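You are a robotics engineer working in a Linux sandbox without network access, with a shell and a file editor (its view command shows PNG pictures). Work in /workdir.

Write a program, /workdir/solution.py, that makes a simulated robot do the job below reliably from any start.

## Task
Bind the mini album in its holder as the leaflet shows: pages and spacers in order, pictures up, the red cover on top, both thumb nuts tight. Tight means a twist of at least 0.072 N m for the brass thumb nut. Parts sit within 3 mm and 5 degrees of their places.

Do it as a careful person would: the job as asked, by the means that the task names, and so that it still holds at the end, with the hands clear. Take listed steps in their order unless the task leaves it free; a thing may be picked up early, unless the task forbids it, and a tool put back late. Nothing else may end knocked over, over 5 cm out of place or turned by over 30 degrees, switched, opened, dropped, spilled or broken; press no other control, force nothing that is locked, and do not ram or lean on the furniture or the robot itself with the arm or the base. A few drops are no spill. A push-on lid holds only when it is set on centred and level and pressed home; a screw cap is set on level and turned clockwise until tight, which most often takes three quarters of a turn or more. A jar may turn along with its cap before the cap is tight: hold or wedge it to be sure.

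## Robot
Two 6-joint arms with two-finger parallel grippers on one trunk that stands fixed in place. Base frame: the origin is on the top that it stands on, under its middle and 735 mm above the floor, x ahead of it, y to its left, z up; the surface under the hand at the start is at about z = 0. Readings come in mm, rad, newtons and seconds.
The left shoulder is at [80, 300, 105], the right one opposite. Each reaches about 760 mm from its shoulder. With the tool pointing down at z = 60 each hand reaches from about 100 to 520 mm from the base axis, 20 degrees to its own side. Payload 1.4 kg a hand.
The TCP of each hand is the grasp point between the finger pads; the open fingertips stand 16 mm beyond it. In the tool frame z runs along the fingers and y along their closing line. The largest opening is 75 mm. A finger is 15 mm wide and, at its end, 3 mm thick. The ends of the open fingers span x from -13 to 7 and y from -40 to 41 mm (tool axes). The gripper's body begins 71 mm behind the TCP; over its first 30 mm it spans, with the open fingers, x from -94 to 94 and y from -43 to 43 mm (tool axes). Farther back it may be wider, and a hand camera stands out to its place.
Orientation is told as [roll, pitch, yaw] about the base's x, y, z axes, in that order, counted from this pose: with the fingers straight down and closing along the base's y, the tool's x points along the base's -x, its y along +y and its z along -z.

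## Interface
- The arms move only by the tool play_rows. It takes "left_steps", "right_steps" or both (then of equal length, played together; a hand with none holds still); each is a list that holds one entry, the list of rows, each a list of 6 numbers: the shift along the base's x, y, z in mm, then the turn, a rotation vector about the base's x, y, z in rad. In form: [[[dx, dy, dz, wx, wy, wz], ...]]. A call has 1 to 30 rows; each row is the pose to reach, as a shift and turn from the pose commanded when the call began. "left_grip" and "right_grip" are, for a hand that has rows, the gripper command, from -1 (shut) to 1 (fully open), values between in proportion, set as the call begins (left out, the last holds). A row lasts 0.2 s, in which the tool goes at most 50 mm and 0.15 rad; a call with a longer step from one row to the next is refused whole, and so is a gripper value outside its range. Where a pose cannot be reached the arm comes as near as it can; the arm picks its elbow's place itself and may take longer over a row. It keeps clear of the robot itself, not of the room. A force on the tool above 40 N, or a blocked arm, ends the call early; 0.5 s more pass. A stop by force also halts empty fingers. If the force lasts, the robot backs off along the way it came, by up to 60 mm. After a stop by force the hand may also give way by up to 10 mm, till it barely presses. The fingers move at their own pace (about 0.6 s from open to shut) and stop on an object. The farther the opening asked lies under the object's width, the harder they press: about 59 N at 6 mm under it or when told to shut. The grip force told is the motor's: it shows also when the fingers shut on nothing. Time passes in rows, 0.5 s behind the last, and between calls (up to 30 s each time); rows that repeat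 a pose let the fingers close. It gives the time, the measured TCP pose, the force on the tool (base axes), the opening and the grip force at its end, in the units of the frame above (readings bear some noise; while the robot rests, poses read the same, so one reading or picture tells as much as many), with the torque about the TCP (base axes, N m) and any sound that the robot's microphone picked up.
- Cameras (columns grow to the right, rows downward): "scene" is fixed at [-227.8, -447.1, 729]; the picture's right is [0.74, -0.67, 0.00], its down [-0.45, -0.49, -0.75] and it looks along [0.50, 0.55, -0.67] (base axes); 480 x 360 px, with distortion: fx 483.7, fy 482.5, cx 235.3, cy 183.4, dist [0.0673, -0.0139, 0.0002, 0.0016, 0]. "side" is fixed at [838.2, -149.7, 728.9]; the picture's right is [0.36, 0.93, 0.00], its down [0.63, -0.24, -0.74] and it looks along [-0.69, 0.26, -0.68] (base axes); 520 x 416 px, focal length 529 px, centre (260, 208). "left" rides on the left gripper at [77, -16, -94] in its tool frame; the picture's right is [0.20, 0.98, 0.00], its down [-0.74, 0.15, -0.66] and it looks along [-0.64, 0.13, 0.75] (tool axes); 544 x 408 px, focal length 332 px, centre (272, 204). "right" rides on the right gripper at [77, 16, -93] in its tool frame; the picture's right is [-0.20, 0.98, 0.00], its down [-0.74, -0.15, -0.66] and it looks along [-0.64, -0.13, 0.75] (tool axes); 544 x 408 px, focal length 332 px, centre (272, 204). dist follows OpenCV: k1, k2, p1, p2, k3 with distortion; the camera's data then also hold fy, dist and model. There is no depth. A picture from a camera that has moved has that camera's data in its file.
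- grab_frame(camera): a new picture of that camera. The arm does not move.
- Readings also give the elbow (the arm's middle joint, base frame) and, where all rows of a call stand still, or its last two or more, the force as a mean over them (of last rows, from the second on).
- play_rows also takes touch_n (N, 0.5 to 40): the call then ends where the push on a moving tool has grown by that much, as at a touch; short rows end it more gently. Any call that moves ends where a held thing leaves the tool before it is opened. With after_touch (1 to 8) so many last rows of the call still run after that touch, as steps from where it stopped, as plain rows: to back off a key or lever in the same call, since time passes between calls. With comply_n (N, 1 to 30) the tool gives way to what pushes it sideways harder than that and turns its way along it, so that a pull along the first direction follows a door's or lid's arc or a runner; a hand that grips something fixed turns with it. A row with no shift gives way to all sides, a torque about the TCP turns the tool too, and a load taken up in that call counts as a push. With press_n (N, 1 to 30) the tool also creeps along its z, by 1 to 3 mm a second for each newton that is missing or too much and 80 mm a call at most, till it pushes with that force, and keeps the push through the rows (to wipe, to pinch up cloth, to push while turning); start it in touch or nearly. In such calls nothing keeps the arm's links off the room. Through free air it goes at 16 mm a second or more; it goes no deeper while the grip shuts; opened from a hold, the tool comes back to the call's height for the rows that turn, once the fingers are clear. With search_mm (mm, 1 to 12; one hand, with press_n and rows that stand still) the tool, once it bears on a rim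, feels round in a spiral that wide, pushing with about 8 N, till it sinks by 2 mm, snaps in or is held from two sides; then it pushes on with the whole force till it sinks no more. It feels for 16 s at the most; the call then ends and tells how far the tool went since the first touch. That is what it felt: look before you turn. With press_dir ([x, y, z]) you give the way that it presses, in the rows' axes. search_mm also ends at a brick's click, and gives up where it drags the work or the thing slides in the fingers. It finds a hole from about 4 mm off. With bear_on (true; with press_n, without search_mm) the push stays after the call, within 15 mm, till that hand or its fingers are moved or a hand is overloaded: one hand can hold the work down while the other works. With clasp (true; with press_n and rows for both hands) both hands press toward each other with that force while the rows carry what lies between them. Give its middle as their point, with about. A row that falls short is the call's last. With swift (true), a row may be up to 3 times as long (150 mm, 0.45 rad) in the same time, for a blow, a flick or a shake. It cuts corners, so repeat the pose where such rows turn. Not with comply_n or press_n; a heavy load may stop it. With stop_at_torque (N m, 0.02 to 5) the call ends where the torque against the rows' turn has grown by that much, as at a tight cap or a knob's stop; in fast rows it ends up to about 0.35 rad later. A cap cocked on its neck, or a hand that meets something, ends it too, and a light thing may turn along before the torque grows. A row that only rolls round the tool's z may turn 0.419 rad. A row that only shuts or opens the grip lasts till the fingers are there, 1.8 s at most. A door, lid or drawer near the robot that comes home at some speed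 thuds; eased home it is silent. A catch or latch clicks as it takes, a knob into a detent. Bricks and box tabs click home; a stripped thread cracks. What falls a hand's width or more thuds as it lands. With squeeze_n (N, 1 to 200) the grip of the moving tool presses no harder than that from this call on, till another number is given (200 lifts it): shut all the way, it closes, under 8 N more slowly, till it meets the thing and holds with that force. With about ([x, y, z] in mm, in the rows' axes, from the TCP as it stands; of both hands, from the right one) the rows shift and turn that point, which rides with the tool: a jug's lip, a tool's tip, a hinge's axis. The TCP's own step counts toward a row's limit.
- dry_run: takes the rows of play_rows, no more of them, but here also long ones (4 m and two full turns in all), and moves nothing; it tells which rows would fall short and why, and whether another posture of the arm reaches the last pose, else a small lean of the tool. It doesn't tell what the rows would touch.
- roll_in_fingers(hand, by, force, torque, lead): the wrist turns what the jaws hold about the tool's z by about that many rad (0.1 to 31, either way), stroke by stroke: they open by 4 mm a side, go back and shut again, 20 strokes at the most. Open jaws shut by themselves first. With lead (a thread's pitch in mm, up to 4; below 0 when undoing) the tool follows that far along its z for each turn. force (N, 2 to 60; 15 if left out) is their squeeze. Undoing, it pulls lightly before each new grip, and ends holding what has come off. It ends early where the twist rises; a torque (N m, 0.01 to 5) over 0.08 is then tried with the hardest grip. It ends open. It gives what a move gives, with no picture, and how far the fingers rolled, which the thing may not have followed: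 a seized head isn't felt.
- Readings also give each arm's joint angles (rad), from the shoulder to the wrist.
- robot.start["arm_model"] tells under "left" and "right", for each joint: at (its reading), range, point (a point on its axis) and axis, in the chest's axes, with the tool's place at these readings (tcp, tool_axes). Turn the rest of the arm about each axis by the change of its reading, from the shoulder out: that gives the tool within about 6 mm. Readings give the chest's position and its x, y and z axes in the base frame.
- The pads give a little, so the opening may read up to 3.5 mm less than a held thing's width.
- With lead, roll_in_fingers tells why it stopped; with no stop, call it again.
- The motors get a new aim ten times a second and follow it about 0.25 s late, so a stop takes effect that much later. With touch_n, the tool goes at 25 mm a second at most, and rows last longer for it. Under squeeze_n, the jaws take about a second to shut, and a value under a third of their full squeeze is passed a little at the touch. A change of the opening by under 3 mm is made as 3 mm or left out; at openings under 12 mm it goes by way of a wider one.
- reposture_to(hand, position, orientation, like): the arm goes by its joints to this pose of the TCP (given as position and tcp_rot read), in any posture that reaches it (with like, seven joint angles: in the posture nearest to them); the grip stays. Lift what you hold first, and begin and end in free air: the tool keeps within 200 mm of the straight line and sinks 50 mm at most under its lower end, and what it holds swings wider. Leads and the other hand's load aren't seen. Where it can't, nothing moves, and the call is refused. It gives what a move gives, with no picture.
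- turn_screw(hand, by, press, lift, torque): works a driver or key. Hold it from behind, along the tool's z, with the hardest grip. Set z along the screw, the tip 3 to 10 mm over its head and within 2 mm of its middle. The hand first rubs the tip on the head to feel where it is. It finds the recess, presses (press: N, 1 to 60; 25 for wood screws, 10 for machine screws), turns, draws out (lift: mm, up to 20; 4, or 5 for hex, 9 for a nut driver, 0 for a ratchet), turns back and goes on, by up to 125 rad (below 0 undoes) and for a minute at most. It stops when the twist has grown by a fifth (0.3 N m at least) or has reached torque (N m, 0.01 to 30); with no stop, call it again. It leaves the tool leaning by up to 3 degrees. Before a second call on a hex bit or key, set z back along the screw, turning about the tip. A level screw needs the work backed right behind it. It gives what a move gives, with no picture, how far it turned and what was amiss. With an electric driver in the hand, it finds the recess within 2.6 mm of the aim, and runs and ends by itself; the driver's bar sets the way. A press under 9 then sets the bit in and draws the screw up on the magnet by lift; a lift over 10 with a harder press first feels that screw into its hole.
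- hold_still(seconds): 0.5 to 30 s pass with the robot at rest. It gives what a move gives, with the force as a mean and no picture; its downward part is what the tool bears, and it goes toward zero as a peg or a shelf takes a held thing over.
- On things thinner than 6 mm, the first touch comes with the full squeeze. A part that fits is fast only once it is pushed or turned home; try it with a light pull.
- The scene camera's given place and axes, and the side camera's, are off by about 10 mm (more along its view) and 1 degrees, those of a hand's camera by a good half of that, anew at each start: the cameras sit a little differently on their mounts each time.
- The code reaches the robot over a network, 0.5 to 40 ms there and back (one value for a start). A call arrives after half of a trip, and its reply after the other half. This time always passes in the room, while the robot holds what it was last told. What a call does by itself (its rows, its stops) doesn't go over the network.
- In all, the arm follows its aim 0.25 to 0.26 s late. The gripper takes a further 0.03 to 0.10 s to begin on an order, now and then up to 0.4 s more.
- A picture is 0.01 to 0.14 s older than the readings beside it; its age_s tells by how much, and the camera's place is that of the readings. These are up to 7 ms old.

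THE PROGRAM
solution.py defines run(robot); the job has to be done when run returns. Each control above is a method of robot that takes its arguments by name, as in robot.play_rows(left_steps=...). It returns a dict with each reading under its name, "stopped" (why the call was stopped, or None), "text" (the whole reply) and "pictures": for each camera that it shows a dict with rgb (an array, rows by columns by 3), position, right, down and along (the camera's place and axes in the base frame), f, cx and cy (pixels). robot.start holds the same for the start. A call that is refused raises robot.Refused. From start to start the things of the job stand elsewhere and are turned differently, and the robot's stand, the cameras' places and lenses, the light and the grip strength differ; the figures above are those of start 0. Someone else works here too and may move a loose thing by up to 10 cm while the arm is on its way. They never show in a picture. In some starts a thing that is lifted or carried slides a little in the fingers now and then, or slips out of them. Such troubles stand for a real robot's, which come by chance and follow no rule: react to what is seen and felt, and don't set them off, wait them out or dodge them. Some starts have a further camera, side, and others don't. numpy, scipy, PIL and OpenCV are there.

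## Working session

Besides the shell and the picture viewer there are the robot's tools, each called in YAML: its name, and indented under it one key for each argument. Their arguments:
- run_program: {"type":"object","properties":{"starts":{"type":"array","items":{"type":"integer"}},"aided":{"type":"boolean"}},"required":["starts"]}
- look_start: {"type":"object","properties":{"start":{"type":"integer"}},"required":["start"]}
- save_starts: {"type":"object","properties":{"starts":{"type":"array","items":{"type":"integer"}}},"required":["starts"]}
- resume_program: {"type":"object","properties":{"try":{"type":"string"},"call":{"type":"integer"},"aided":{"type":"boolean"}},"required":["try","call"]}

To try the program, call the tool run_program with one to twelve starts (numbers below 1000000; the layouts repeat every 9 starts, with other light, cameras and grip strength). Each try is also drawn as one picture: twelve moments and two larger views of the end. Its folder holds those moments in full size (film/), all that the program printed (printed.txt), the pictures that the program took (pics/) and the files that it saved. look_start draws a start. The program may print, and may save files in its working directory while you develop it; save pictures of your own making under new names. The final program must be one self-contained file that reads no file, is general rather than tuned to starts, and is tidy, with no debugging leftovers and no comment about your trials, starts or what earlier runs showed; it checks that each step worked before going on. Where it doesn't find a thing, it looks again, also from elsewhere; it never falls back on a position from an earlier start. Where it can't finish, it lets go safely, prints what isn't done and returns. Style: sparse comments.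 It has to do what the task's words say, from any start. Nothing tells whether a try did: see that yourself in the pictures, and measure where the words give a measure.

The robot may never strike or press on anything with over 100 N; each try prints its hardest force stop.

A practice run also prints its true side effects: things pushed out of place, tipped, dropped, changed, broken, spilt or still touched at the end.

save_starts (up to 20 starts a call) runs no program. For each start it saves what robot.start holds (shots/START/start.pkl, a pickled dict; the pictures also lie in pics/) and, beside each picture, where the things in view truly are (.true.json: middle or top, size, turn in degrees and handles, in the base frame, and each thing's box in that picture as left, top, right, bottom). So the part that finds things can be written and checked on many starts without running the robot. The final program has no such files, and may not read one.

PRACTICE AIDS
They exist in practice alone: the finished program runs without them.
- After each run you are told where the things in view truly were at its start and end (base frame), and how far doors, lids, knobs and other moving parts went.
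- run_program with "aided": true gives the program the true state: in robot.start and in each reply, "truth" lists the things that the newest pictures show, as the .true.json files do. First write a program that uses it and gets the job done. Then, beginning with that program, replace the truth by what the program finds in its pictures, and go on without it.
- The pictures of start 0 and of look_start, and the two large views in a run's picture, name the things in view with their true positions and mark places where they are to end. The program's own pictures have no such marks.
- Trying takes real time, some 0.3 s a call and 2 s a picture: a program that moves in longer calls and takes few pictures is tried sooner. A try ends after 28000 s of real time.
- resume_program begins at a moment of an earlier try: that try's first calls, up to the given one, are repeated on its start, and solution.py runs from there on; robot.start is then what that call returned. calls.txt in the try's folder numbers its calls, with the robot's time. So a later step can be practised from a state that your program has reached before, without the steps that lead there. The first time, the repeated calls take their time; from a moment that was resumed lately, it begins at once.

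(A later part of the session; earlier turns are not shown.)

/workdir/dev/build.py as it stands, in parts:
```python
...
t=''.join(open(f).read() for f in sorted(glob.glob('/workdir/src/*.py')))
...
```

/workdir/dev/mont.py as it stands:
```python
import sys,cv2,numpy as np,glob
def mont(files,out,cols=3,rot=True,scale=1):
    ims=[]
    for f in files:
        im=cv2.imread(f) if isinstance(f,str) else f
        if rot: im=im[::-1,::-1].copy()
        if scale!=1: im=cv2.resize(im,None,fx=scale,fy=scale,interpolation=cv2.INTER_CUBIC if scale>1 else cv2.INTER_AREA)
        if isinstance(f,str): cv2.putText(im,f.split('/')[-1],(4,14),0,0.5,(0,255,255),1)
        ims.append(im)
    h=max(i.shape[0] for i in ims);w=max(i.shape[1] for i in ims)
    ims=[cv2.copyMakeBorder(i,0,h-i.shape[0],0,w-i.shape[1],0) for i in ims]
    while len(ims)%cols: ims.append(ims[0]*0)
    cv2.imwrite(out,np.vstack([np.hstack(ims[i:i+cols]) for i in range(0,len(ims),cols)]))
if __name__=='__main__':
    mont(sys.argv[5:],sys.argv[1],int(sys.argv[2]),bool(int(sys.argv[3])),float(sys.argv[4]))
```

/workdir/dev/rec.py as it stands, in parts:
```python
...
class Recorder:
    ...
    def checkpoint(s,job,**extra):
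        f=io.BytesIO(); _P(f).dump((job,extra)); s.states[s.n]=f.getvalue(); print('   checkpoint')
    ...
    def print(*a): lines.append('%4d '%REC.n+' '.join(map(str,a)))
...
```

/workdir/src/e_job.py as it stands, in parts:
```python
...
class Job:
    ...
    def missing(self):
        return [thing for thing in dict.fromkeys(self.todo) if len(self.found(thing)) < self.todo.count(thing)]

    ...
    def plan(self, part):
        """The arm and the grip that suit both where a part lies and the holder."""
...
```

```bash
cd /workdir && sed -n 1,330p src/e_job.py
```

```text
# ---------------------------------------------------------------- the job

SPACER, COVER, NUT = Sheet("spacer", "brown", 8.0), Sheet("red cover", "red"), Nut()
ORDER = [Sheet("blue page", "blue"), SPACER, Sheet("yellow page", "yellow"), SPACER, Sheet("pink page", "pink"), SPACER,
         Sheet("green page", "green"), SPACER, Sheet("title page", "white"), COVER]
POSTS = np.array([[-HOLE_X, HOLE_Y], [HOLE_X, HOLE_Y]])
FULL, THREAD_START = THICK * len(ORDER), 34.7
TIPS = np.array([0, 0, TIP_Z])
CLEAR_Z, TRIES = 70.0, 6
SQUEEZE, TURNING_SQUEEZE = 30.0, 22.0
TIGHT, IDLE_TWIST, NUT_DEPTH = 0.072, 0.06, 7.5
LYING, ASTRAY = spread(6, 6, 0.3, 0.004, 0.004, 0.1), spread(6, 6, 5, 0.06, 0.06, 0.1)
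TABLE = np.array([(x, y, REST_Z) for x in range(110, 490, 25) for y in range(-320, 490, 25)])
ASIDE = [np.array([x, y, 0]) for x, y in ((0, 0), (0.8, 0), (-0.8, 0), (0, 0.6), (0, -0.6), (1.5, 0.4), (-1.5, -0.4))]


class Part:
    """A loose thing at the pose T where it was last seen; it is astray if it may lie at any height and tilt.

    held and grasped are its present and its first pose in the hand's frame; seat is its place
    in the back cover's frame, at height 0.
    """

    def __init__(self, thing, T, merit, astray, sightings):
        self.thing, self.T, self.merit, self.astray, self.sightings = thing, T, merit, astray, sightings
        self.held = self.grasped = self.yaw = None
        self.seat = flat(0, HOLE_Y - thing.hole_y, thing.height)

    @property
    def sure(self):
        """A picture on the leaflet may pass for a part, but not from two places."""
        return self.sightings > 1 and self.merit > 0.75

    @property
    def middle(self):
        """The point of the underside that lies between the holes, in the hand's frame."""
        return apply(self.held, self.thing.holes.mean(0) - (0, 0, self.thing.height))


def grip_pose(along, pitch, yaw, depth):
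    """The hand in a part's frame, its lowest fingertip corner this far under the part's top."""
    return flat(0, 0, 0, yaw) @ tool((-along, 0, 5.7 * abs(math.sin(pitch)) - depth), 0, pitch) @ pose(-TIPS)


def opening_for(thing):
    return min(75, thing.width + 18)


def with_tips_at(hand, z):
    return raised(hand, z - apply(hand, TIPS)[2])


def in_view(camera, points):
    """Which points show well, above the fingers."""
    x, y, z = apply(inv(camera), points).T
    return (np.abs(x) < np.minimum(0.62 * z, 140)) & (y > -0.5 * z) & (y < 0.03 * z)


class Job:
    def __init__(self, robot):
        self.robot, self.calibration, self.holder = robot, Calibration(), Holder()
        self.arms = [Arm(robot, side, self.calibration) for side in ("left", "right")]
        self.parts, self.vacated, self.todo, self.cover_shift = [], [], ORDER + [NUT, NUT], np.eye(4)
        self.busy = self.in_hand = self.on_posts = None
        self.rear, self.trouble_spot = 0.0, None

    @property
    def back_cover(self):
        return self.calibration.holder @ self.cover_shift

    def park(self, arm):
        arm.travel(tool((300, 330 * arm.sign, 120), 0, -0.1))

    def take_turn(self, arm):
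        if self.busy not in (None, arm):
            self.park(self.busy)
        self.busy = arm

    # The holder

    def find_holder(self, arm, shot):
        centre = flat(*shot.ray_to(shot.centre - (0, 70), HOLDER_Z)[0])
        found = [shot.fit(self.holder, T, spread(15, 15, 15, 0.07, 0.07, 0.1), (9, 6, 4, 3, 2, 1.5, 1.5))
                 for lift in (0, -14, 14) for T in shot.search(self.holder, raised(centre, lift), 130, self.holder.yaws, 3, 2.5)]
        fit = max(found, key=lambda f: f.support * min(f.visible, 0.6))
        print("   holder", arm.side, round(fit.support, 2), round(fit.visible, 2), fit.T[:3, 3])  # DEV
        if fit.support < 0.8 or fit.visible < 0.5:
            return False
        if self.calibration.first_seen is None:
            self.calibration.first_seen = flat(*fit.T[:2, 3], HOLDER_Z, yaw_of(fit.T))
        arm.learn(shot, fit, self.calibration.holder, None)
        return True

    def sight_holder(self, arm, shot, pushed=False):
        """Corrects the calibration by what shows of the holder."""
        if pushed:
            self.calibration.loosen(arm.index)
        expected = self.calibration.holder
        doubt = arm.doubt(expected, None)[1]
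        view = shot.without(expected, [box(61, 30, 0, self.holder.stack)]) if self.holder.stack else shot
        if self.holder.stack == FULL:
            view = view.without(expected, [box(9, 9, FULL, POST_HEIGHT + 6, x, y) for x, y in POSTS])
        starts = [expected]
        if doubt[0, 0] + doubt[1, 1] > 3:
            starts += view.search(self.holder, expected, 14, np.radians([-3, -1.5, 0, 1.5, 3]), 2)
        fit = view.best_fit(self.holder, starts, doubt, expected)
        if fit.support < 0.8 and not pushed:
            return self.sight_holder(arm, shot, True)
        self.robot.note("holder", arm=arm.side, shot=view, fit=fit, thing=self.holder.stack, off=diff(inv(expected) @ fit.T, np.eye(4)))  # DEV
        if fit.support > 0.65 and fit.good.sum() > 12:
            arm.learn(view, fit, expected, None)
            shot.T = view.T
        else: print("   holder not seen", round(fit.support, 2), fit.good.sum())  # DEV

    def sight_posts(self, shot, bare_from):
        """Finds where the back cover lies within its play in the holder."""
        posts, holder = Posts(bare_from), self.calibration.holder
        fit = shot.fit(posts, self.back_cover, spread(0.3, 0.3, 0.02, 0.001, 0.001, 0.003), (3, 2, 1.5, 1.5))
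        self.robot.note("posts", shot=shot, fit=fit, thing=bare_from)  # DEV
        print("   posts", round(fit.support, 2), round(fit.visible, 2), diff(inv(holder) @ fit.T, np.eye(4))[[0, 1, 5]] * [1, 1, 1e3])  # DEV
        if fit.support > 0.7 and fit.visible > 0.4:
            self.cover_shift = flat(*np.clip((inv(holder) @ fit.T)[:2, 3], -0.6, 0.6), 0, yaw_of(inv(holder) @ fit.T))

    def get_bearings(self, arm):
        """Finds the camera's place on the hand, then the holder."""
        self.take_turn(arm)
        pictures = []
        for x, y, pitch in ((330, 300, 0), (260, 290, 0.1), (300, 200, -0.1), (220, 160, 0.1)):
            arm.travel(tool((x, y * arm.sign, 125), 0, pitch), grip=75)
            arm.look()
            pictures.append(arm.picture)
        arm.find_mount(pictures)
        for aside in ((0, 0), (50, -30), (-20, -70), (50, 70), (-20, -150), (80, -130)):
            if self.calibration.first_seen is None:
                x, y = np.add((220, 70), aside)
            else:
                x, y, _ = apply(self.calibration.holder, (-45 + 0.3 * aside[0], 20 * arm.sign + 0.3 * aside[1], 0))
            arm.travel(tool((x, y, 115), 0, -0.1))
            if self.find_holder(arm, arm.look()):
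                break
        else:
            raise Trouble("the holder was not found")
        for x, y, z, yaw in ((-55, 35, 100, 0.25), (-35, 0, 78, 0), (-60, 5, 80, -0.3)):
            arm.travel(self.calibration.holder @ tool((x, y * arm.sign, z), yaw * arm.sign, -0.1))
            self.sight_holder(arm, arm.look())

    # Finding the parts

    def spot(self, arm, shot, thing, starts, astray):
        """Fits a thing from each pose; gives merit, fit and that pose, the best first."""
        found = []
        for T in starts:
            fit = shot.best_fit(thing, [T], arm.doubt(T, ASTRAY if astray else LYING)[1], T, (6, 4, 3, 2, 1.5))
            holes = fit.support_of(1) if thing is NUT else fit.support_of(4, 5)
            colour = shot.colour_match(thing, fit.T) + (0.3 if thing.is_page else 0.55)
            found.append(((0.7 * fit.support + 0.3 * holes) * min(1.0, 0.4 + fit.visible) * min(1.0, colour), fit, T))
        return sorted(found, key=lambda entry: -entry[0])

    def off_posts(self, thing, T):
        """How far a thing's holes are from the posts, seen from above."""
        holes = apply(inv(self.back_cover) @ T, thing.holes)[:, None, :2]
        return np.linalg.norm(holes - POSTS, axis=2).min(1).max()

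    def is_loose(self, thing, T):
        """Whether a thing at this pose is neither on the posts nor within the holder."""
        x, y, z = apply(inv(self.back_cover), T[:3, 3])
        return self.off_posts(thing, T) > 5 and (abs(x) > 80 or abs(y) > 50 or z > 0)

    def gather(self, arm, shot, things, astray):
        """Notes the things of these kinds that a picture shows, and forgets doubtful ones that it should have shown."""
        x, y, _ = shot.ray_to(shot.centre - (0, 70), 0)[0]
        unmet = [p for p in self.parts if p.thing in things and not p.sure and in_view(shot.T, p.T[:3, 3])]
        for thing in things:
            grounds = (0, REST_Z, HOLDER_Z + self.holder.stack) if astray else (thing.ground,)
            starts = [T for z in grounds for T in shot.search(thing, flat(x, y, z + thing.height), 150, thing.yaws, 5,
                                                               1.2 if thing is NUT else 2.0)]
            noted = []
            for merit, fit, start in self.spot(arm, shot, thing, starts, astray):
                self.robot.note("spot", arm=arm.side, thing=thing.name, merit=merit, T=fit.T, support=fit.support, visible=fit.visible)  # DEV
                near = [p for p in self.parts
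                        if p.thing is thing and norm(p.T[:2, 3] - fit.T[:2, 3]) < (60 if thing.is_page else 22)]
                if merit < 0.6 or not self.is_loose(thing, fit.T) or any(p in noted for p in near):
                    continue
                T = arm.learn(shot, fit, start, LYING) if merit > 0.8 and thing.is_page and not astray else fit.T
                part = max(near + [Part(thing, T, merit, astray, 0)], key=lambda p: p.merit)
                part.sightings = 1 + sum(p.sightings for p in near)
                self.parts = [p for p in self.parts if p not in near] + [part]
                noted.append(part)
            unmet = [p for p in unmet if p not in noted]
        self.parts = [p for p in self.parts if p not in unmet]

    def found(self, thing):
        return [part for part in self.parts if part.thing is thing and part.sure]

    def missing(self):
        return [thing for thing in dict.fromkeys(self.todo) if len(self.found(thing)) < self.todo.count(thing)]

    def outlooks(self, arm):
        """Poses, high over the things, from which an arm's camera looks over the table."""
        views = []
        for bearing in np.arange(-1.5, 1.6, 0.3):
            for reach in (180, 255, 330):
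                x, y = arm.chain.point[0, :2] + reach * np.array([math.cos(bearing), math.sin(bearing)])
                if 160 < x < 340 and -30 < y * arm.sign < 440:
                    views += [tool((x, y, 115), bearing, -0.15) @ flat(0, 0, 0, roll) for roll in (-1.8, -0.9, 0, 0.9, 1.8)]
        return views

    def survey(self, astray):
        """Looks over the table until all parts are found, each time where most is left to see."""
        unseen = np.ones(len(TABLE))
        if self.trouble_spot is not None:
            unseen += 4 * np.exp(-(np.linalg.norm(TABLE[:, :2] - self.trouble_spot, axis=1) / 110) ** 2)
        for arm in sorted(self.arms, key=lambda other: other is not self.busy):
            views, share = self.outlooks(arm), (TABLE[:, 1] - self.calibration.holder[1, 3]) * arm.sign > -60
            while views and self.missing():
                doubtful = [p.T[:3, 3] for p in self.parts if not p.sure and p.thing in self.missing()]
                points = np.vstack([TABLE] + doubtful)
                weights = np.r_[unseen * share, [30 * ((p[1] - self.calibration.holder[1, 3]) * arm.sign > -60) for p in doubtful]]
                gains = np.array([weights[in_view(view @ arm.mount, points)].sum() for view in views])
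                if gains.max() < 8:
                    break
                ways = np.array([norm(diff(view, arm.hand) * ([1 / 200] * 3 + [0.4] * 3)) for view in views])
                view = views.pop(int((gains / (1 + 0.4 * ways)).argmax()))
                self.take_turn(arm)
                if arm.is_free(view):
                    arm.travel(view, grip=75)
                    shot = arm.look()
                    self.gather(arm, shot, self.missing(), astray)
                    unseen[in_view(shot.T, TABLE)] *= 0.1
                    print("   view", arm.side, view[:2, 3], round(yaw_of(view), 1), round(gains.max()), [(p.thing.name[:3], p.sightings, round(p.merit, 2)) for p in self.parts if not p.sure], [t.name[:3] for t in self.missing()])  # DEV

    # Picking up

    def seat(self, part, height):
        """A part's pose on the posts, its underside this far over the back cover."""
        return raised(self.back_cover @ part.seat, height)

    def crowding(self, part, hand):
        """How near the open hand comes to the album, and how far it reaches out over what stands behind the parts."""
        points = apply(hand, np.vstack(Fingers(opening_for(part.thing)).hulls()))
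        local = apply(inv(self.calibration.holder), points)
        room = min(np.linalg.norm(np.maximum(np.c_[np.abs(local[:, :2]), local[:, 2]] - corner, 0), axis=1).min()
                   for corner in ((77, 46, 0), (60, 29, self.holder.stack)))
        body = np.vstack([points, apply(hand, box(94, 43, -101, -71))])
        reach = (body[:, 0] - 0.7 * body[:, 2]).max() - self.rear
        return max(0, 10 - room) / 3 + max(0, reach - 12) / 10

    def grips(self, part):
        """The ways to take a part, as cost, the part's yaw in its seat and the hand in the part's frame."""
        thing = part.thing
        if thing is NUT:
            return [(0, -yaw, grip_pose(0, 0, yaw, NUT_DEPTH)) for yaw in np.radians(np.arange(0, 360, 20))]
        alongs = {24: 0, 10: 0.8, -8: 1.6, -24: 2.0} if thing.is_page else {8: 0, -4: 0.6}
        depth = THICK + (0.4 if part.astray or thing is COVER else 1.5)
        return [(cost + 2 * abs(pitch + 0.05), 0 if thing.is_page else yaw, grip_pose(along, pitch, yaw, depth))
                for yaw in (0, math.pi) for along, cost in alongs.items() for pitch in (-0.35, -0.2, -0.1, 0, 0.15, 0.3, 0.45)]

    def can_reach(self, arm, hand):
        """Whether the hand gets down to a pose, with some leeway toward the robot."""
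        inward = arm.chain.point[0, :2] - hand[:2, 3]
        nearer, above = pose(np.r_[8 * inward / norm(inward), 0]), with_tips_at(hand, CLEAR_Z)
        return arm.is_free(above, nearer @ above, nearer @ raised(hand, -4))

    def plan(self, part):
        """The arm and the grip that suit both where a part lies and the holder."""
        ranked = []
        for arm in self.arms:
            seat, shoulder = self.nut_seat(arm) if part.thing is NUT else part.seat, arm.chain.point[0, :2]
            for cost, yaw, grip in self.grips(part):
                hand, room = part.T @ grip, float(norm(part.T[:2, 3] - shoulder) < 540)
                over = raised(self.back_cover @ seat, POST_HEIGHT + 10) @ flat(0, 0, 0, yaw) @ grip
                for goal in (over, with_tips_at(hand, CLEAR_Z), hand):
                    room = min(room, arm.solve(goal)[2]) if room > 0.04 else room
                if room > 0.04:
                    cost += norm(over[:2, 3] - shoulder) / 150 + max(0, norm(hand[:2, 3] - shoulder) - 380) / 70
                    cost += 0.15 * abs(arm.solve(hand)[1][5]) + 12 * max(0, 0.18 - room) + self.crowding(part, hand)
                    ranked.append((cost, arm, yaw, grip, seat))
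        for cost, arm, yaw, grip, seat in sorted(ranked, key=lambda entry: entry[0]):
            self.take_turn(arm)
            if self.can_reach(arm, part.T @ grip):
                print(part.thing.name, arm.side, part.T[:3, 3], apply(grip, TIPS), "pitch", round(-math.asin(grip[0, 2]), 2), "cost", round(cost, 2), "crowding", round(self.crowding(part, part.T @ grip), 2))  # DEV
                part.T, part.seat = part.T @ flat(0, 0, 0, -yaw), seat
                return arm, flat(0, 0, 0, yaw) @ grip
        raise Trouble(f"the {part.thing.name} is out of reach")

    def relocate(self, arm, part, half):
        """Finds a part again near where it was."""
        shot, thing = arm.look(), part.thing
        around = part.T if part.astray else flat(*part.T[:2, 3], thing.ground + thing.height, yaw_of(part.T))
        yaws = thing.yaws if thing is NUT else np.radians(np.arange(-half, half + 1, 2) * 0.7)
        merit, fit, start = self.spot(arm, shot, thing, shot.search(thing, around, half, yaws, 3), part.astray)[0]
        self.robot.note("part", arm=arm.side, shot=shot, fit=fit, thing=thing, merit=merit)  # DEV
        if merit < 0.5:
            self.vacated = []
            raise Trouble(f"the {thing.name} is not where it was")
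        part.T = fit.T if part.astray else arm.learn(shot, fit, start, LYING)

    def pick(self, arm, part, grip):
        thing = part.thing
        arm.travel(with_tips_at(part.T @ grip, CLEAR_Z), grip=opening_for(thing))
        self.relocate(arm, part, 20)
        arm.go(raised(part.T @ grip, 16))
        self.relocate(arm, part, 5)
        limits = (1.2, 0.8, 0.02, 4 * thing.aim_limits[3])
        arm.settle(raised(part.T @ grip, 16), TIPS, (2.5, 3, 0.03, 1.5 * limits[3]))
        arm.go(part.T @ grip, step=4)
        for _ in range(3):
            arm.settle(part.T @ grip, TIPS, limits)
            self.relocate(arm, part, 3)
            if arm.excess(part.T @ grip, TIPS, limits).max() < 1.3:
                break
        print("   grasp error", arm.error(part.T @ grip, TIPS) * [1, 1, 1, 1e3, 1e3, 1e3])  # DEV
        arm.grip(0, SQUEEZE)
        part.held = part.grasped = moved(inv(grip), diff(inv(arm.hand) @ part.T, inv(grip)) * (1, 0, 1, 1, 1, 0))
        self.in_hand = part
        arm.go(raised(arm.hand, 12), step=4)
        arm.go(with_tips_at(arm.hand, CLEAR_Z))
        self.sight_held(arm, part, arm.look())

    def holds(self, arm):
        return self.in_hand is not None and abs(arm.gap - self.in_hand.thing.width) < 5

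    def sight_held(self, arm, part, shot):
        """Finds how a part sits in the fingers, also if it has slid or swung in them."""
        thing, expected = part.thing, arm.hand @ part.grasped
        fit = shot.best_fit(thing, [arm.hand @ part.held], thing.in_grip, expected)
        if fit.support < 0.8:
            starts = [arm.hand @ pose(TIPS + (x, 0, z), turn((0, swing, 0))) @ pose(-TIPS) @ part.held
```

```bash
cd /workdir && sed -n 330,800p src/e_job.py
```

```text
            starts = [arm.hand @ pose(TIPS + (x, 0, z), turn((0, swing, 0))) @ pose(-TIPS) @ part.held
                      for x in range(-9, 10, 3) for z in (0, 2) for swing in (-0.14, 0, 0.14)]
            slid = max((shot.fit(thing, T, thing.in_grip + thing.sliding) for T in starts), key=lambda f: f.support * f.visible)
            print("   slid?", round(fit.support, 2), round(slid.support, 2), diff(inv(expected) @ slid.T, np.eye(4)) * [1, 1, 1, 1e3, 1e3, 1e3])  # DEV
            if slid.support > fit.support + 0.12:
                fit, part.grasped = slid, inv(arm.hand) @ slid.T
        self.robot.note("held", arm=arm.side, shot=shot, fit=fit, thing=thing, off=diff(inv(expected) @ fit.T, np.eye(4)))  # DEV
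        if fit.support < 0.5 or not self.holds(arm):
            raise Trouble(f"the {thing.name} is not right in the fingers")
        part.held = inv(arm.hand) @ fit.T

    def put_down(self, arm, part, T):
        hand = raised(T, 1.5) @ inv(part.held)
        arm.travel(with_tips_at(hand, CLEAR_Z))
        arm.go(hand, step=8)
        arm.grip(opening_for(part.thing))
        self.in_hand = None
        self.parts.append(Part(part.thing, T, part.merit, part.astray, part.sightings))
        arm.go(with_tips_at(arm.hand, CLEAR_Z), step=8)

    def take(self, thing):
        """Picks up a part. A page that can only be had by its far end is first moved to a free place on a rest."""
        for second_grip in (False, True):
            part = max(self.found(thing), key=lambda p: p.merit)
            self.parts.remove(part)
            arm, grip = self.plan(part)
            self.pick(arm, part, grip)
            reach = [norm(T[:2, 3] - arm.chain.point[0, :2]) for T in self.vacated]
            places = [i for i in np.argsort(reach) if 190 < reach[i] < 480] if apply(grip, TIPS)[0] > 5 and not second_grip else []
            place = next((i for i in places if thing.is_page and self.can_reach(arm, self.vacated[i] @ inv(part.held))), None)
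            if place is None:
                self.vacated += [part.T] if thing.is_page and not part.astray else []
                return arm, part
            self.put_down(arm, part, self.vacated.pop(place))

    # Threading

    def sight_both(self, arm, part, pushed=False):
        """Looks at the held part and the holder; gives the picture."""
        shot = arm.look()
        self.sight_held(arm, part, shot)
        self.sight_holder(arm, shot.without(arm.hand @ part.held, [part.thing.hull], 3), pushed)
        shot.T = arm.hand @ arm.mount
        return shot

    def hand_for(self, part, height, shift=(0, 0, 0)):
        return pose(shift) @ self.seat(part, height) @ inv(part.held)

    def heights(self, arm, part):
        """How far the lower rims of a held part's holes are over the back cover."""
        return apply(inv(self.back_cover) @ arm.hand @ part.held, part.thing.holes)[:, 2] - part.thing.height

    def poised(self, arm, part, step, height, aside):
        """The hand at a height from which a dip of the shoulder alone centres the holes at a step of the posts."""
        twist = arm.jacobian(part.middle)[:, 1]
        twist, level = twist / twist[2], self.hand_for(part, step)
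        centre = apply(level, part.middle)
        tilt = turn(twist[3:] * (height - part.thing.threaded - 1))
        return pose(centre + twist[:3] * (height - step) + aside, tilt) @ pose(-centre) @ level

    def dip(self, arm, part, height):
        for _ in range(3):
            drop = self.heights(arm, part).mean() - height
            if drop > 1.2:
                arm.lift(-min(drop, 7), part.middle)

    def thread(self, arm, part):
        """Works a part over the posts' tips, and a sheet then over the step where their shanks begin.

        At each step it aims and dips; a part that catches is rubbed to and fro twice before it is lifted and aimed anew.
        """
        thing = part.thing
        arm.travel(self.hand_for(part, POST_HEIGHT + 20) if thing is NUT else self.hand_for(part, POST_HEIGHT + 12, (-12, -42, 0)))
        shot = self.sight_both(arm, part)
        self.sight_posts(shot.without(arm.hand @ part.held, [thing.hull]), self.holder.stack + 2)
        if arm.solve(self.hand_for(part, POST_HEIGHT))[2] < 0.02:
            raise Trouble(f"the {thing.name} has swung too far in the fingers")
        arm.go(self.poised(arm, part, POST_HEIGHT, POST_HEIGHT + 8, 0), step=8)
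        arm.settle(self.poised(arm, part, POST_HEIGHT, POST_HEIGHT + 5, 0), part.middle, (1, 1.5, 0.03, 2 * thing.aim_limits[3]), 3)
        catches, pressed_at, touched, looks = {POST_HEIGHT: 0, SHANK_HEIGHT: 0}, None, False, 0
        for _ in range(80):
            shot = self.sight_both(arm, part, touched)
            heights, looks = self.heights(arm, part), looks + 1
            print("   at", (apply(inv(self.back_cover) @ arm.hand @ part.held, thing.holes) - apply(part.seat, thing.holes)).ravel(), arm.force, pressed_at or "")  # DEV
            if heights.max() < thing.threaded and self.off_posts(thing, arm.hand @ part.held) < 3:
                print("  through", *catches.values())  # DEV
                return
            step = POST_HEIGHT if thing is NUT or heights.max() > POST_HEIGHT - 1.5 else SHANK_HEIGHT
            catches[step] += pressed_at == step
            if catches[step] == 3 * len(ASIDE):
                break
            aside, under = ASIDE[catches[step] // 3], step - (5.5 if step == POST_HEIGHT else 3.3)
            if heights.max() < 34 and thing is not NUT:
                self.sight_posts(shot, heights.max() + THICK + 1)
            if pressed_at == step and catches[step] % 3:
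                arm.rub(arm.error(self.hand_for(part, max(under, step - 4), aside), part.middle), part.middle)
                continue
            height = np.clip(heights.mean(), step + 2.2 + np.ptp(heights) / 2, step + (6 if step == POST_HEIGHT else 4.5))
            goal = self.poised(arm, part, step, height, aside)
            leeway = (1 if step == POST_HEIGHT else 1.5) + 0.2 * looks
            print("     excess", arm.excess(goal, part.middle, thing.aim_limits))  # DEV
            if pressed_at != step and arm.excess(goal, part.middle, thing.aim_limits).max() < leeway:
                self.dip(arm, part, under)
                pressed_at, touched, looks = step, True, 0
                continue
            if pressed_at == step:
                arm.lift(step + 3.5 - heights.mean(), part.middle)
            arm.settle(goal, part.middle, thing.aim_limits, 6)
            pressed_at = None
        raise Trouble(f"the {thing.name} does not go onto the posts")

    def lay(self, arm, part):
        """Lowers a threaded sheet until the fingertips are just over the stack, and lets it go."""
        height = self.holder.stack + (3.5 if part.thing.is_page else 6)
        if self.heights(arm, part).mean() > height + 2:
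            arm.go(self.hand_for(part, height, (0, -0.3, 0)), step=3)
        arm.grip(part.thing.width + 10)
        self.in_hand = None
        arm.go(with_tips_at(arm.hand, CLEAR_Z), step=8)

    def is_seated(self, arm, part):
        """Whether a sheet lies in its place on the stack, as seen from up to three places."""
        below = self.holder.stack
        self.holder.stack = below + THICK
        for view in (None, (-45, 15, 0), (-35, -15, 0)):
            if view:
                arm.travel(self.back_cover @ tool(np.add(view, (0, 0, 80)), 0, -0.1), grip=75)
            shot = arm.look()
            self.sight_holder(arm, shot, True)
            self.sight_posts(shot, below + THICK + 2)
            expected = self.seat(part, below)
            fit = shot.best_fit(part.thing, [expected], spread(0.7, 0.7, 1, 0.02, 0.02, 0.01), expected)
            off = diff(fit.T, expected)
            self.robot.note("seated", arm=arm.side, shot=shot, fit=fit, thing=part.thing)  # DEV
            print("   seated", round(fit.support, 2), round(shot.colour_match(part.thing, fit.T), 2), off * [1, 1, 1, 1e3, 1e3, 1e3])  # DEV
            if fit.support > 0.65 and shot.colour_match(part.thing, fit.T) > 0.4 and abs(off[2]) < 1.8 and norm(off[3:]) < 0.06:
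                return True
        self.holder.stack = below
        return False

    def rub_home(self, arm):
        """Rubs a sheet that hangs on the posts down with the shut fingers."""
        hand = self.back_cover @ flat(0, HOLE_Y, 0) @ grip_pose(0, -0.1, 0, 0)
        arm.travel(with_tips_at(hand, CLEAR_Z), grip=0)
        for height in np.arange(POST_HEIGHT + THICK, self.holder.stack, -4):
            arm.go(raised(hand, height), step=4)
            if arm.error(raised(hand, height), TIPS)[2] < -5:
                break
            arm.rub(arm.error(raised(hand, height - 3), TIPS), TIPS)
        arm.go(with_tips_at(arm.hand, CLEAR_Z), step=8)

    def check_sheet(self, arm, part):
        if not self.is_seated(arm, part):
            self.rub_home(arm)
            if not self.is_seated(arm, part):
                self.on_posts = None
                raise Trouble(f"the {part.thing.name} is not in its place")

    # Nuts

    def stroke(self, arm, post):
        """The yaws between which a hand turns the nut on a post."""
        x, y, _ = apply(inv(self.back_cover), arm.chain.point[0])
        middle = math.atan2(HOLE_Y - y, post - x)
        return middle + 1.5, middle - 1.5

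    def nut_seat(self, arm):
        """The next post, at a yaw from which the camera sees the holder's near corner."""
        post = POSTS[self.todo.count(NUT) % 2, 0]
        first, last = self.stroke(arm, post)
        outward = first + wrap(math.atan2(-HOLE_X, -post) - first + 1.5) - 1.5
        return flat(post, HOLE_Y, NUT_HEIGHT, np.clip(outward, last + 0.7, first))

    def swing(self, arm, part, yaw, height):
        """Turns the hand round the post to a yaw."""
        joints = []
        for part.yaw in np.linspace(part.yaw, yaw, 2 + int(abs(yaw - part.yaw) / 0.13))[1:]:
            part.seat = flat(*part.seat[:3, 3], part.yaw)
            joints.append(arm.solve(self.hand_for(part, height))[1])
        arm.follow(joints, unhindered=arm.gap > NUT.width + 4)

    def sight_nut(self, arm, part, height, sure):
        """Looks at a nut on its post and gives its height; where that is sure, the nut serves as a landmark."""
        shot = arm.look()
        self.sight_holder(arm, shot, True)
        expected = self.seat(part, height)
        own = spread(0.3, 0.3, 0.6 if sure else 3, 0.01, 0.01, 0.01)
        starts = [raised(expected, dz) for dz in (0, -2, 2)]
        fit = shot.best_fit(NUT, starts, arm.doubt(expected, own)[1], expected, (6, 4, 3, 2, 1.5))
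        self.robot.note("nut", arm=arm.side, shot=shot, fit=fit, thing=NUT)  # DEV
        print("   nut", round(fit.support, 2), "expected", round(height, 1), diff(inv(expected) @ fit.T, np.eye(4))[:3], arm.error(self.hand_for(part, height), TIPS)[:3])  # DEV
        if fit.support < 0.5:
            raise Trouble("the thumb nut is not on its post")
        return height + (inv(expected) @ arm.learn(shot, fit, expected, own))[2, 3]

    def grip_nut(self, arm, part, height, squeeze):
        self.sight_nut(arm, part, height, True)
        arm.settle(self.hand_for(part, height), TIPS, (1.0, 1.2, 0.03, 0.1), 4)
        arm.grip(0, squeeze)

    def return_to_nut(self, arm, part):
        """Takes hold of a nut that was left on its post, and gives its height."""
        part.held, self.on_posts = inv(grip_pose(0, 0, 0, NUT_DEPTH)), None
        arm.travel(with_tips_at(self.hand_for(part, FULL), CLEAR_Z + 5), grip=opening_for(NUT) - 4)
        height = np.clip(self.sight_nut(arm, part, (FULL + THREAD_START) / 2, False), FULL, THREAD_START)
        self.on_posts = part
        arm.go(self.hand_for(part, height), step=4)
        self.grip_nut(arm, part, height, TURNING_SQUEEZE)
        return height

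    def twists_hard(self, arm, part, last, height, idle):
        """Turns on in short steps; tells whether the wrist twisted well over the mark more than once."""
        hard = 0
        for yaw in np.arange(part.yaw - 0.3, last - 0.1, -0.3):
            self.swing(arm, part, yaw, height)
            print("   twist", arm.twist, "idle", idle, "gap", arm.gap)  # DEV
            hard += arm.twist - idle > 1.7 * TIGHT
            if hard == 3:
                break
        return hard >= 2

    def screw(self, arm, part):
        """Runs a nut down stroke by stroke; the squeeze limits the twist, for the fingers slip on the tight nut."""
        part.seat = self.nut_seat(arm)
        first, last = self.stroke(arm, part.seat[0, 3])
        part.yaw = view = last + (yaw_of(part.seat) - last) % (2 * math.pi)
        height = THREAD_START if self.holds(arm) else self.return_to_nut(arm, part)
        self.in_hand, idle, squeeze, tight = None, [IDLE_TWIST], TURNING_SQUEEZE, False
        for _ in range(24):
            pressing = min(self.heights(arm, part)[0], height + 1) - 1.5
            drop = PITCH * (part.yaw - last) / (2 * math.pi)
            if height > FULL:
                self.swing(arm, part, last, pressing)
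                idle += [arm.twist] if height > FULL + 1.5 else []
                print("   turned", round(height, 1), arm.twist, arm.gap)  # DEV
            else:
                tight = self.twists_hard(arm, part, last, pressing, np.median(idle))
                squeeze = min(36, squeeze + 2)
            height = max(FULL, height - drop)
            arm.grip(opening_for(NUT) - 4)
            part.held = inv(grip_pose(0, 0, 0, NUT_DEPTH))
            if tight:
                break
            self.swing(arm, part, first, height)
            self.grip_nut(arm, part, height, squeeze)
        else:
            raise Trouble("the thumb nut does not get tight")
        self.swing(arm, part, view, height + 3)
        if self.sight_nut(arm, part, height, False) > FULL + 2:
            raise Trouble("the thumb nut does not screw down")
        arm.go(with_tips_at(arm.hand, CLEAR_Z + 10), step=8)

    # The whole

    def add(self, thing):
        """Puts the next thing on the album."""
        if self.on_posts is None:
            if not self.found(thing):
                self.survey(astray=True)
            if not self.found(thing):
                raise Trouble(f"the {thing.name} was not found")
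            arm, part = self.take(thing)
            self.thread(arm, part)
            self.on_posts = part
            if thing is not NUT:
                self.lay(arm, part)
        (self.screw if thing is NUT else self.check_sheet)(self.busy, self.on_posts)
        self.on_posts = None

    def withdraw(self):
        """Gets the hand up into free air; a part that it still holds goes back to where it lay."""
        arm, part = self.busy, self.in_hand
        self.trouble_spot = arm.hand[:2, 3]
        if self.on_posts or not self.holds(arm):
            if part and self.off_posts(part.thing, arm.hand @ part.held) < 3:
                self.on_posts = part
            self.in_hand = None
            arm.grip(min(75, arm.gap + 12))
        arm.go(with_tips_at(arm.hand, max(CLEAR_Z + 10, apply(arm.hand, TIPS)[2])), step=8)
        if not arm.aim_known:
            arm.renew_aim()
        if self.in_hand:
            self.put_down(arm, part, part.T)

    def attempt(self, step, *arguments):
        """Runs a step; after a setback it withdraws the hand and tries again."""
        for setbacks in range(TRIES):
            try:
                if setbacks:
                    self.withdraw()
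                return step(*arguments)
            except (Trouble, self.robot.Refused) as trouble:
                print("Trouble:", trouble)  # DEV
                self.robot.checkpoint(self, trouble=True)  # DEV
                if setbacks == TRIES - 1:
                    raise

    def find_parts(self):
        for arm in self.arms:
            self.attempt(self.get_bearings, arm)
        self.attempt(self.survey, False)
        self.rear = max([apply(p.T, p.thing.hull)[:, 0].max() for p in self.parts if p.sure], default=0.0)
        for p in self.parts: print("   ", p.thing.name, p.T[:3, 3], round(math.degrees(yaw_of(p.T))), round(p.merit, 2), p.sightings)  # DEV

    def bind(self):
        while self.todo:
            self.robot.checkpoint(self)  # DEV
            self.attempt(self.add, self.todo[0])
            self.todo.pop(0)
        self.attempt(self.park, self.busy)


def run(robot):
    job = Job(robot)
    try:
        job.find_parts()
        job.bind()
        print("The album is bound and both thumb nuts are tight.")
    except (Trouble, robot.Refused) as trouble:
        print(f"Stopped because {trouble}. Not done:", ", ".join(thing.name for thing in job.todo) or "clearing the hands")
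        with contextlib.suppress(Trouble, robot.Refused):
            job.withdraw()
            job.park(job.busy)
```

```bash
cd /workdir && cat dev/build.py && cat dev/e_sheets.py && cat dev/st.py dev/lib.py dev/r14.py && ls dev runs | head -120
```

```text
import sys,glob
# build.py final | dev | path/to/experiment.py  [replay_run calls]
mode=sys.argv[1]
t=''.join(open(f).read() for f in sorted(glob.glob('/workdir/src/*.py')))
if mode=='final': t=''.join(l for l in t.splitlines(True) if not l.rstrip().endswith('# DEV'))
else:
    if mode!='dev': t+='\n\n'+open(mode).read()
    t+='\nQUIET=200\nREPLAY=%r\n'%((sys.argv[2],int(sys.argv[3])) if len(sys.argv)>2 else None,)
    t+=open('/workdir/dev/rec.py').read()
open('/workdir/solution.py','w').write(t)
compile(t,'solution.py','exec');print(len(t.splitlines()),'lines')
_init=Job.__init__
def __init__(s,robot): _init(s,robot)
_plan=Job.plan
class Done(Exception): pass
def plan(s,part):
    if part.thing is NUT:
        a,g=_plan(s,part); print('nut plan',a.side); s.park(s.busy); raise Done
    return _plan(s,part)
Job.plan=plan
from lib import *
import io
class Recorder: pass
class U(pickle.Unpickler):
    def persistent_load(s,p): return None if p[0]=='robot' else globals()[p[1]] if p[0]=='cls' else THINGS[p[1]]
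def states(run):
    S=pickle.load(open(f'/workdir/runs/{run}/states.pkl','rb'));return {n:U(io.BytesIO(b)).load() for n,b in S.items()}
import sys,glob,pickle
sys.path.insert(0,'/workdir/dev')
from data import *
for _f in sorted(glob.glob('/workdir/src/*.py')): exec(compile(open(_f).read(),_f,'exec'))
np.set_printoptions(precision=2,suppress=True,linewidth=170)
def camT(p): return pose(p['position'],Rotation.from_matrix(np.c_[p['right'],p['down'],p['along']]).as_matrix())
def draw(shot,items,s=1):
    im=shot.image[:,:,::-1].copy();im[shot.free==0]=im[shot.free==0]*0.9+(12,0,12)
    im=cv2.resize(im.clip(0,255).astype(np.uint8),None,fx=s,fy=s,interpolation=cv2.INTER_CUBIC)
    for thing,T in items:
        f=T if isinstance(T,Fit) else None;T=f.T if f else T
        e=thing.edges(apply(inv(T),shot.T[:3,3]));uv=(shot.project(T,e[:,:3])+.5)*s-.5
        for i,u in enumerate(uv):
            c=(0,255,0) if f is None or len(f.good)!=len(uv) or f.good[i] else (0,0,255) if f.seen[i] else (255,128,0)
            x,y=np.round(u).astype(int)
            if 0<=x<im.shape[1] and 0<=y<im.shape[0]: im[y:y+1+(s>1),x:x+1+(s>1)]=c
    return im
THINGS={t.name:t for t in ORDER+[NUT]}
def load(run):
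    if len(run)<4: run=sorted(glob.glob(f'/workdir/runs/{run}*'))[0].split('/')[-1]
    L=pickle.load(open(f'/workdir/runs/{run}/log.pkl','rb'));notes=[];pic=truth=None
    for e in L:
        if e[0]=='grab_frame': pic=e[2]['pictures'][e[1]['camera']];truth=e[2].get('truth')
        if e[0]=='note':
            d=dict(e[2],tag=e[1],pic=pic,truth=truth)
            if 'shot' in d:
                s=Shot(pic,d['shot']['T']);s.free=np.unpackbits(d['shot']['free']).reshape(s.free.shape);d['shot']=s
            if 'fit' in d: f=object.__new__(Fit);f.__dict__.update(d['fit']);d['fit']=f
            if e[1]=='holder': h=Holder();h.stack=d['thing'];d['thing']=h
            elif e[1]=='posts': d['thing']=Posts(d['thing'])
            elif d.get('thing') in THINGS: d['thing']=THINGS[d['thing']]
            notes.append(d)
    return L,notes
def show(notes,ns,s=1,crop=None):
    out=[]
    for n in ns:
        N=[d for d in notes if d['n']==n and 'fit' in d]
        if not N: continue
        sh=N[0]['shot'];items=[]
        for d in N:
            f=d['fit'];f2=object.__new__(Fit);f2.__dict__.update(f.__dict__,T=sh.T@inv(d['shot'].T)@f.T);items.append((d['thing'],f2))
        im=draw(sh,items,s)
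        if crop: im=im[crop[1]*s:crop[3]*s,crop[0]*s:crop[2]*s].copy()
        cv2.putText(im,'%d %s'%(n,' '.join('%s %.2f'%(d['tag'],d['fit'].support) for d in N)),(4,14),0,0.5,(0,255,255),1);out.append(im)
    return out
from lib import *
import sys
# things that appear on the table at a place where none of their kind was before
for r in sys.argv[1:]:
    L,N=load(r); known=[]; n=0
    print('==',r)
    for e in L:
        if e[0]=='note': continue
        if e[0]!='start': n+=1
        rep=e[2]
        if not isinstance(rep,dict): continue
        for t in rep.get('truth') or []:
            c=np.array(t['centre']); k=t['name']
            if c[2]<16 and not any(k==a and norm(c-b)<5 for a,b in known):
                known.append((k,c))
                if n>0 and 'rest' not in k: print('  ',n,k,c,t['yaw'],t['tilt'])
        if e[0]=='play_rows' and rep['stopped']: print('   stop',n,rep['stopped'])
dev:
a0.py
base0.py
base1.py
build.py
bundle.py
data.py
e_dry.py
e_fine.py
e_hop.py
e_nut1.py
e_nut2.py
e_nut3.py
e_nut4.py
e_nut5.py
e_rig.py
e_sheets.py
e_views.py
geo0.py
geo1.py
geo2.py
geo3.py
geo4.py
geo5.py
joints.py
kin.py
lib.py
mkstate.py
mont.py
n0.py
n1.py
n2.py
n3.py
r1.py
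r10.py
r11.py
r12.py
r13.py
r14.py
r15.py
r16.py
r17.py
r2.py
r3.py
r4.py
r5.py
r6.py
r7.py
r8.py
r9.py
rec.py
s.py
st.py
t_all.py
t_band.py
t_kin.py
t_mount.py
v1.py
v2.py
v3.py
v4.py
v5.py
v6.py
v7.py
v8.py

runs:
002_start2
003_start0
004_start0
005_start0
006_start0
006_start3
006_start7
007_start0
008_start0
009_start0
010_start0
011_start0
012_start0
013_start0
014_start0
015_start0
016_start0
017_start0
018_start0
019_start0
020_start0
021_start0
022_start10
022_start11
022_start12
022_start13
022_start14
022_start15
022_start16
022_start17
```

```bash
cd /workdir && cat dev/rec.py; python3 -m pyflakes solution.py 2>&1 | head; python3 -m pylint --version 2>&1 | head -1; nproc; cat dev/data.py
```

```text
import pickle, traceback, time, io
def _pack(v):
    if isinstance(v,Shot): return dict(T=v.T.copy(),free=np.packbits(v.free))
    if isinstance(v,Fit): return dict(v.__dict__)
    if isinstance(v,(Sheet,Nut)): return v.name
    return v
class _P(pickle.Pickler):
    def persistent_id(s,o):
        if isinstance(o,Recorder): return ('robot','')
        if isinstance(o,(Sheet,Nut)): return ('thing',o.name)
        if isinstance(o,type) and globals().get(o.__name__) is o and o.__name__!='Rotation': return ('cls',o.__name__)
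class _U(pickle.Unpickler):
    def persistent_load(s,p): return REC if p[0]=='robot' else globals()[p[1]] if p[0]=='cls' else {t.name:t for t in ORDER+[NUT]}[p[1]]
class Recorder:
    def __init__(s,robot):
        s.robot=robot; s.start=robot.start; s.Refused=robot.Refused; s.log=[('start',{},robot.start)]; s.n=0; s.states={}
    def __getattr__(s,name):
        def call(**kw):
            s.n+=1
            try: r=getattr(s.robot,name)(**kw)
            except s.Refused as e:
                s.log.append((name,kw,('refused',str(e)))); raise
            s.log.append((name,kw,r)); return r
        return call
    def checkpoint(s,job,**extra):
        f=io.BytesIO(); _P(f).dump((job,extra)); s.states[s.n]=f.getvalue(); print('   checkpoint')
    def note(s,tag,**kw): s.log.append(('note',tag,dict({k:_pack(v) for k,v in kw.items()},n=s.n)))
def _resume(job,trouble=False):
    if trouble: job.withdraw()
    job.bind()
_run=run
def run(robot):
    global REC,print
    REC=Recorder(robot); lines=[]; import builtins
    def print(*a): lines.append('%4d '%REC.n+' '.join(map(str,a)))
    t=time.process_time(); np.set_printoptions(precision=1,suppress=True,linewidth=170)
    try:
        if REPLAY:
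            job,extra=_U(io.BytesIO(pickle.load(open('/workdir/runs/%s/states.pkl'%REPLAY[0],'rb'))[REPLAY[1]])).load(); REC.n=REPLAY[1]
            REC.log.append(('note','resume',dict(n=REC.n,aims={a.side:a.aim for a in job.arms})))
            (globals().get('resume') or _resume)(job,**extra)
        else: _run(REC)
    except Exception: print(traceback.format_exc())
    finally:
        pickle.dump(REC.log,open('log.pkl','wb')); pickle.dump(REC.states,open('states.pkl','wb')); open('out.txt','w').write('\n'.join(lines)+'\n')
        builtins.print('\n'.join(l for l in lines if not l.startswith('     ',4) and not l.startswith('    ',4))[-QUIET:],'\ncpu',round(time.process_time()-t))
python3.13: No module named pyflakes
python3.13: No module named pylint
2
import pickle,cv2,numpy as np
from mont import mont
def pics(run):
    L=pickle.load(open(f'/workdir/runs/{run}/log.pkl','rb'))
    P=[]
    for k,s,d in L:
        if k=='pic': d['side']=s; P.append(d)
    return P
def bgr(d,label=None):
    a=d['pic']['rgb'][:,:,::-1].copy()
    if label is not None: cv2.putText(a,str(label),(4,14),0,0.5,(0,255,255),1)
    return a
def zoom(im,x,y,w=100,h=100,s=5): return cv2.resize(im[y:y+h,x:x+w],None,fx=s,fy=s,interpolation=cv2.INTER_CUBIC)
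```

```bash
cd /workdir && cat > dev/e_survey.py <<'EOF'
def _bind(s):
    s.robot.checkpoint(s)
    print('missing',[t.name for t in s.missing()],'time',s.busy.reply.get('time_s'))
    for p in list(s.parts):
        if not p.sure: continue
        try: s.plan(p)
        except Trouble as t: print('Trouble',t)
Job.bind=_bind
EOF
python3 dev/build.py dev/e_survey.py
```

```text
1429 lines
```

run_program:
  starts: [100,101]
  aided: true

```text
start 100: the program ran to its end; ended at 184 s after 125 calls; force stops 0; side effects: none; picture: runs/023_start100/film.png
truly, at the start (base frame, mm): blue album page middle [219.0, -160.0, 12.0], turned -85.0 degrees; chipboard spacer middle [322.0, 212.0, 11.0], turned 0.0 degrees; yellow album page middle [236.0, 379.0, 12.0], turned -107.0 degrees; chipboard spacer middle [344.0, -111.0, 11.0], turned 23.0 degrees; pink album page middle [211.0, -73.0, 12.0], turned -85.0 degrees; chipboard spacer middle [368.0, 212.0, 11.0], turned 0.0 degrees; green album page middle [186.0, 210.0, 12.0], turned -107.0 degrees; chipboard spacer middle [386.0, -93.0, 11.0], turned 23.0 degrees; white title page middle [211.0, 294.0, 11.0], turned -107.0 degrees; album front cover middle [227.0, -248.0, 11.0], turned -85.0 degrees; brass thumb nut middle [357.0, 114.0, 6.0], turned -93.0 degrees; brass thumb nut middle [361.0, 21.0, 6.0], turned -88.0 degrees; album leaflet middle [521.0, 230.0, 133.0], turned -86.0 degrees; spacer rest middle [345.0, 212.0, 5.0], turned 0.0 degrees; letter t type block middle [549.0, -223.0, 12.0], turned 3.0 degrees; wood furniture strip middle [492.0, -155.0, 6.0], turned 90.0 degrees
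truly, at the end (base frame, mm): blue album page middle [219.0, -160.0, 12.0], turned -85.0 degrees; chipboard spacer middle [322.0, 212.0, 11.0], turned 0.0 degrees; yellow album page middle [236.0, 379.0, 12.0], turned -107.0 degrees; chipboard spacer middle [344.0, -111.0, 11.0], turned 23.0 degrees; pink album page middle [211.0, -73.0, 12.0], turned -85.0 degrees; chipboard spacer middle [368.0, 212.0, 11.0], turned 0.0 degrees; green album page middle [186.0, 210.0, 12.0], turned -107.0 degrees; chipboard spacer middle [386.0, -93.0, 11.0], turned 23.0 degrees; white title page middle [211.0, 294.0, 11.0], turned -107.0 degrees; album front cover middle [227.0, -248.0, 11.0], turned -85.0 degrees; brass thumb nut middle [357.0, 114.0, 6.0], turned -93.0 degrees; brass thumb nut middle [361.0, 21.0, 6.0], turned -88.0 degrees; page rest middle [211.0, 294.0, 5.0], turned -107.0 degrees; spacer rest middle [345.0, 212.0, 5.0], turned 0.0 degrees; page rest middle [219.0, -160.0, 5.0], turned -85.0 degrees; album leaflet middle [521.0, 230.0, 133.0], turned -86.0 degrees
2. ] [-24.    0.   -2.8] pitch 0.3 cost 3.45 crowding 0.0
 125 spacer left [331.6 205.6  13.8] [ 8.  -0.  -4.5] pitch -0.0 cost 2.06 crowding 0.0
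 125 The album is bound and both thumb nuts are tight. 
cpu 52

start 101: the program ran to its end; ended at 157 s after 113 calls; force stops 0; side effects: none; picture: runs/023_start101/film.png
truly, at the start (base frame, mm): blue album page middle [164.0, -120.0, 12.0], turned -92.0 degrees; chipboard spacer middle [328.0, 215.0, 11.0], turned 11.0 degrees; yellow album page middle [218.0, 376.0, 12.0], turned -95.0 degrees; chipboard spacer middle [297.0, -86.0, 11.0], turned -25.0 degrees; pink album page middle [167.0, -32.0, 12.0], turned -92.0 degrees; chipboard spacer middle [373.0, 224.0, 11.0], turned 11.0 degrees; green album page middle [203.0, 201.0, 12.0], turned -95.0 degrees; chipboard spacer middle [339.0, -105.0, 11.0], turned -25.0 degrees; white title page middle [210.0, 288.0, 11.0], turned -95.0 degrees; album front cover middle [161.0, -208.0, 11.0], turned -92.0 degrees; brass thumb nut middle [352.0, 104.0, 6.0], turned -81.0 degrees; brass thumb nut middle [300.0, 14.0, 6.0], turned -84.0 degrees; spacer rest middle [350.0, 219.0, 5.0], turned 11.0 degrees; album leaflet middle [520.0, 190.0, 133.0], turned -93.0 degrees; letter t type block middle [549.0, -223.0, 12.0], turned 3.0 degrees; wood furniture strip middle [492.0, -155.0, 6.0], turned 90.0 degrees
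truly, at the end (base frame, mm): blue album page middle [164.0, -120.0, 12.0], turned -92.0 degrees; chipboard spacer middle [328.0, 215.0, 11.0], turned 11.0 degrees; yellow album page middle [218.0, 376.0, 12.0], turned -95.0 degrees; chipboard spacer middle [297.0, -86.0, 11.0], turned -25.0 degrees; pink album page middle [167.0, -32.0, 12.0], turned -92.0 degrees; chipboard spacer middle [373.0, 224.0, 11.0], turned 11.0 degrees; green album page middle [203.0, 201.0, 12.0], turned -95.0 degrees; chipboard spacer middle [339.0, -105.0, 11.0], turned -25.0 degrees; white title page middle [210.0, 288.0, 11.0], turned -95.0 degrees; album front cover middle [161.0, -208.0, 11.0], turned -92.0 degrees; brass thumb nut middle [352.0, 104.0, 6.0], turned -81.0 degrees; brass thumb nut middle [300.0, 14.0, 6.0], turned -84.0 degrees; page rest middle [210.0, 288.0, 5.0], turned -95.0 degrees; spacer rest middle [350.0, 219.0, 5.0], turned 11.0 degrees; spacer rest middle [318.0, -95.0, 5.0], turned -25.0 degrees; page rest middle [164.0, -120.0, 5.0], turned -92.0 degrees
9] [ 0.   0.  -7.5] pitch -0.0 cost 2.2 crowding 0.26
 113 thumb nut left [309.9   4.4  10.9] [ 0.   0.  -7.5] pitch -0.0 cost 2.85 crowding 0.05
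 113 The album is bound and both thumb nuts are tight. 
cpu 51
```

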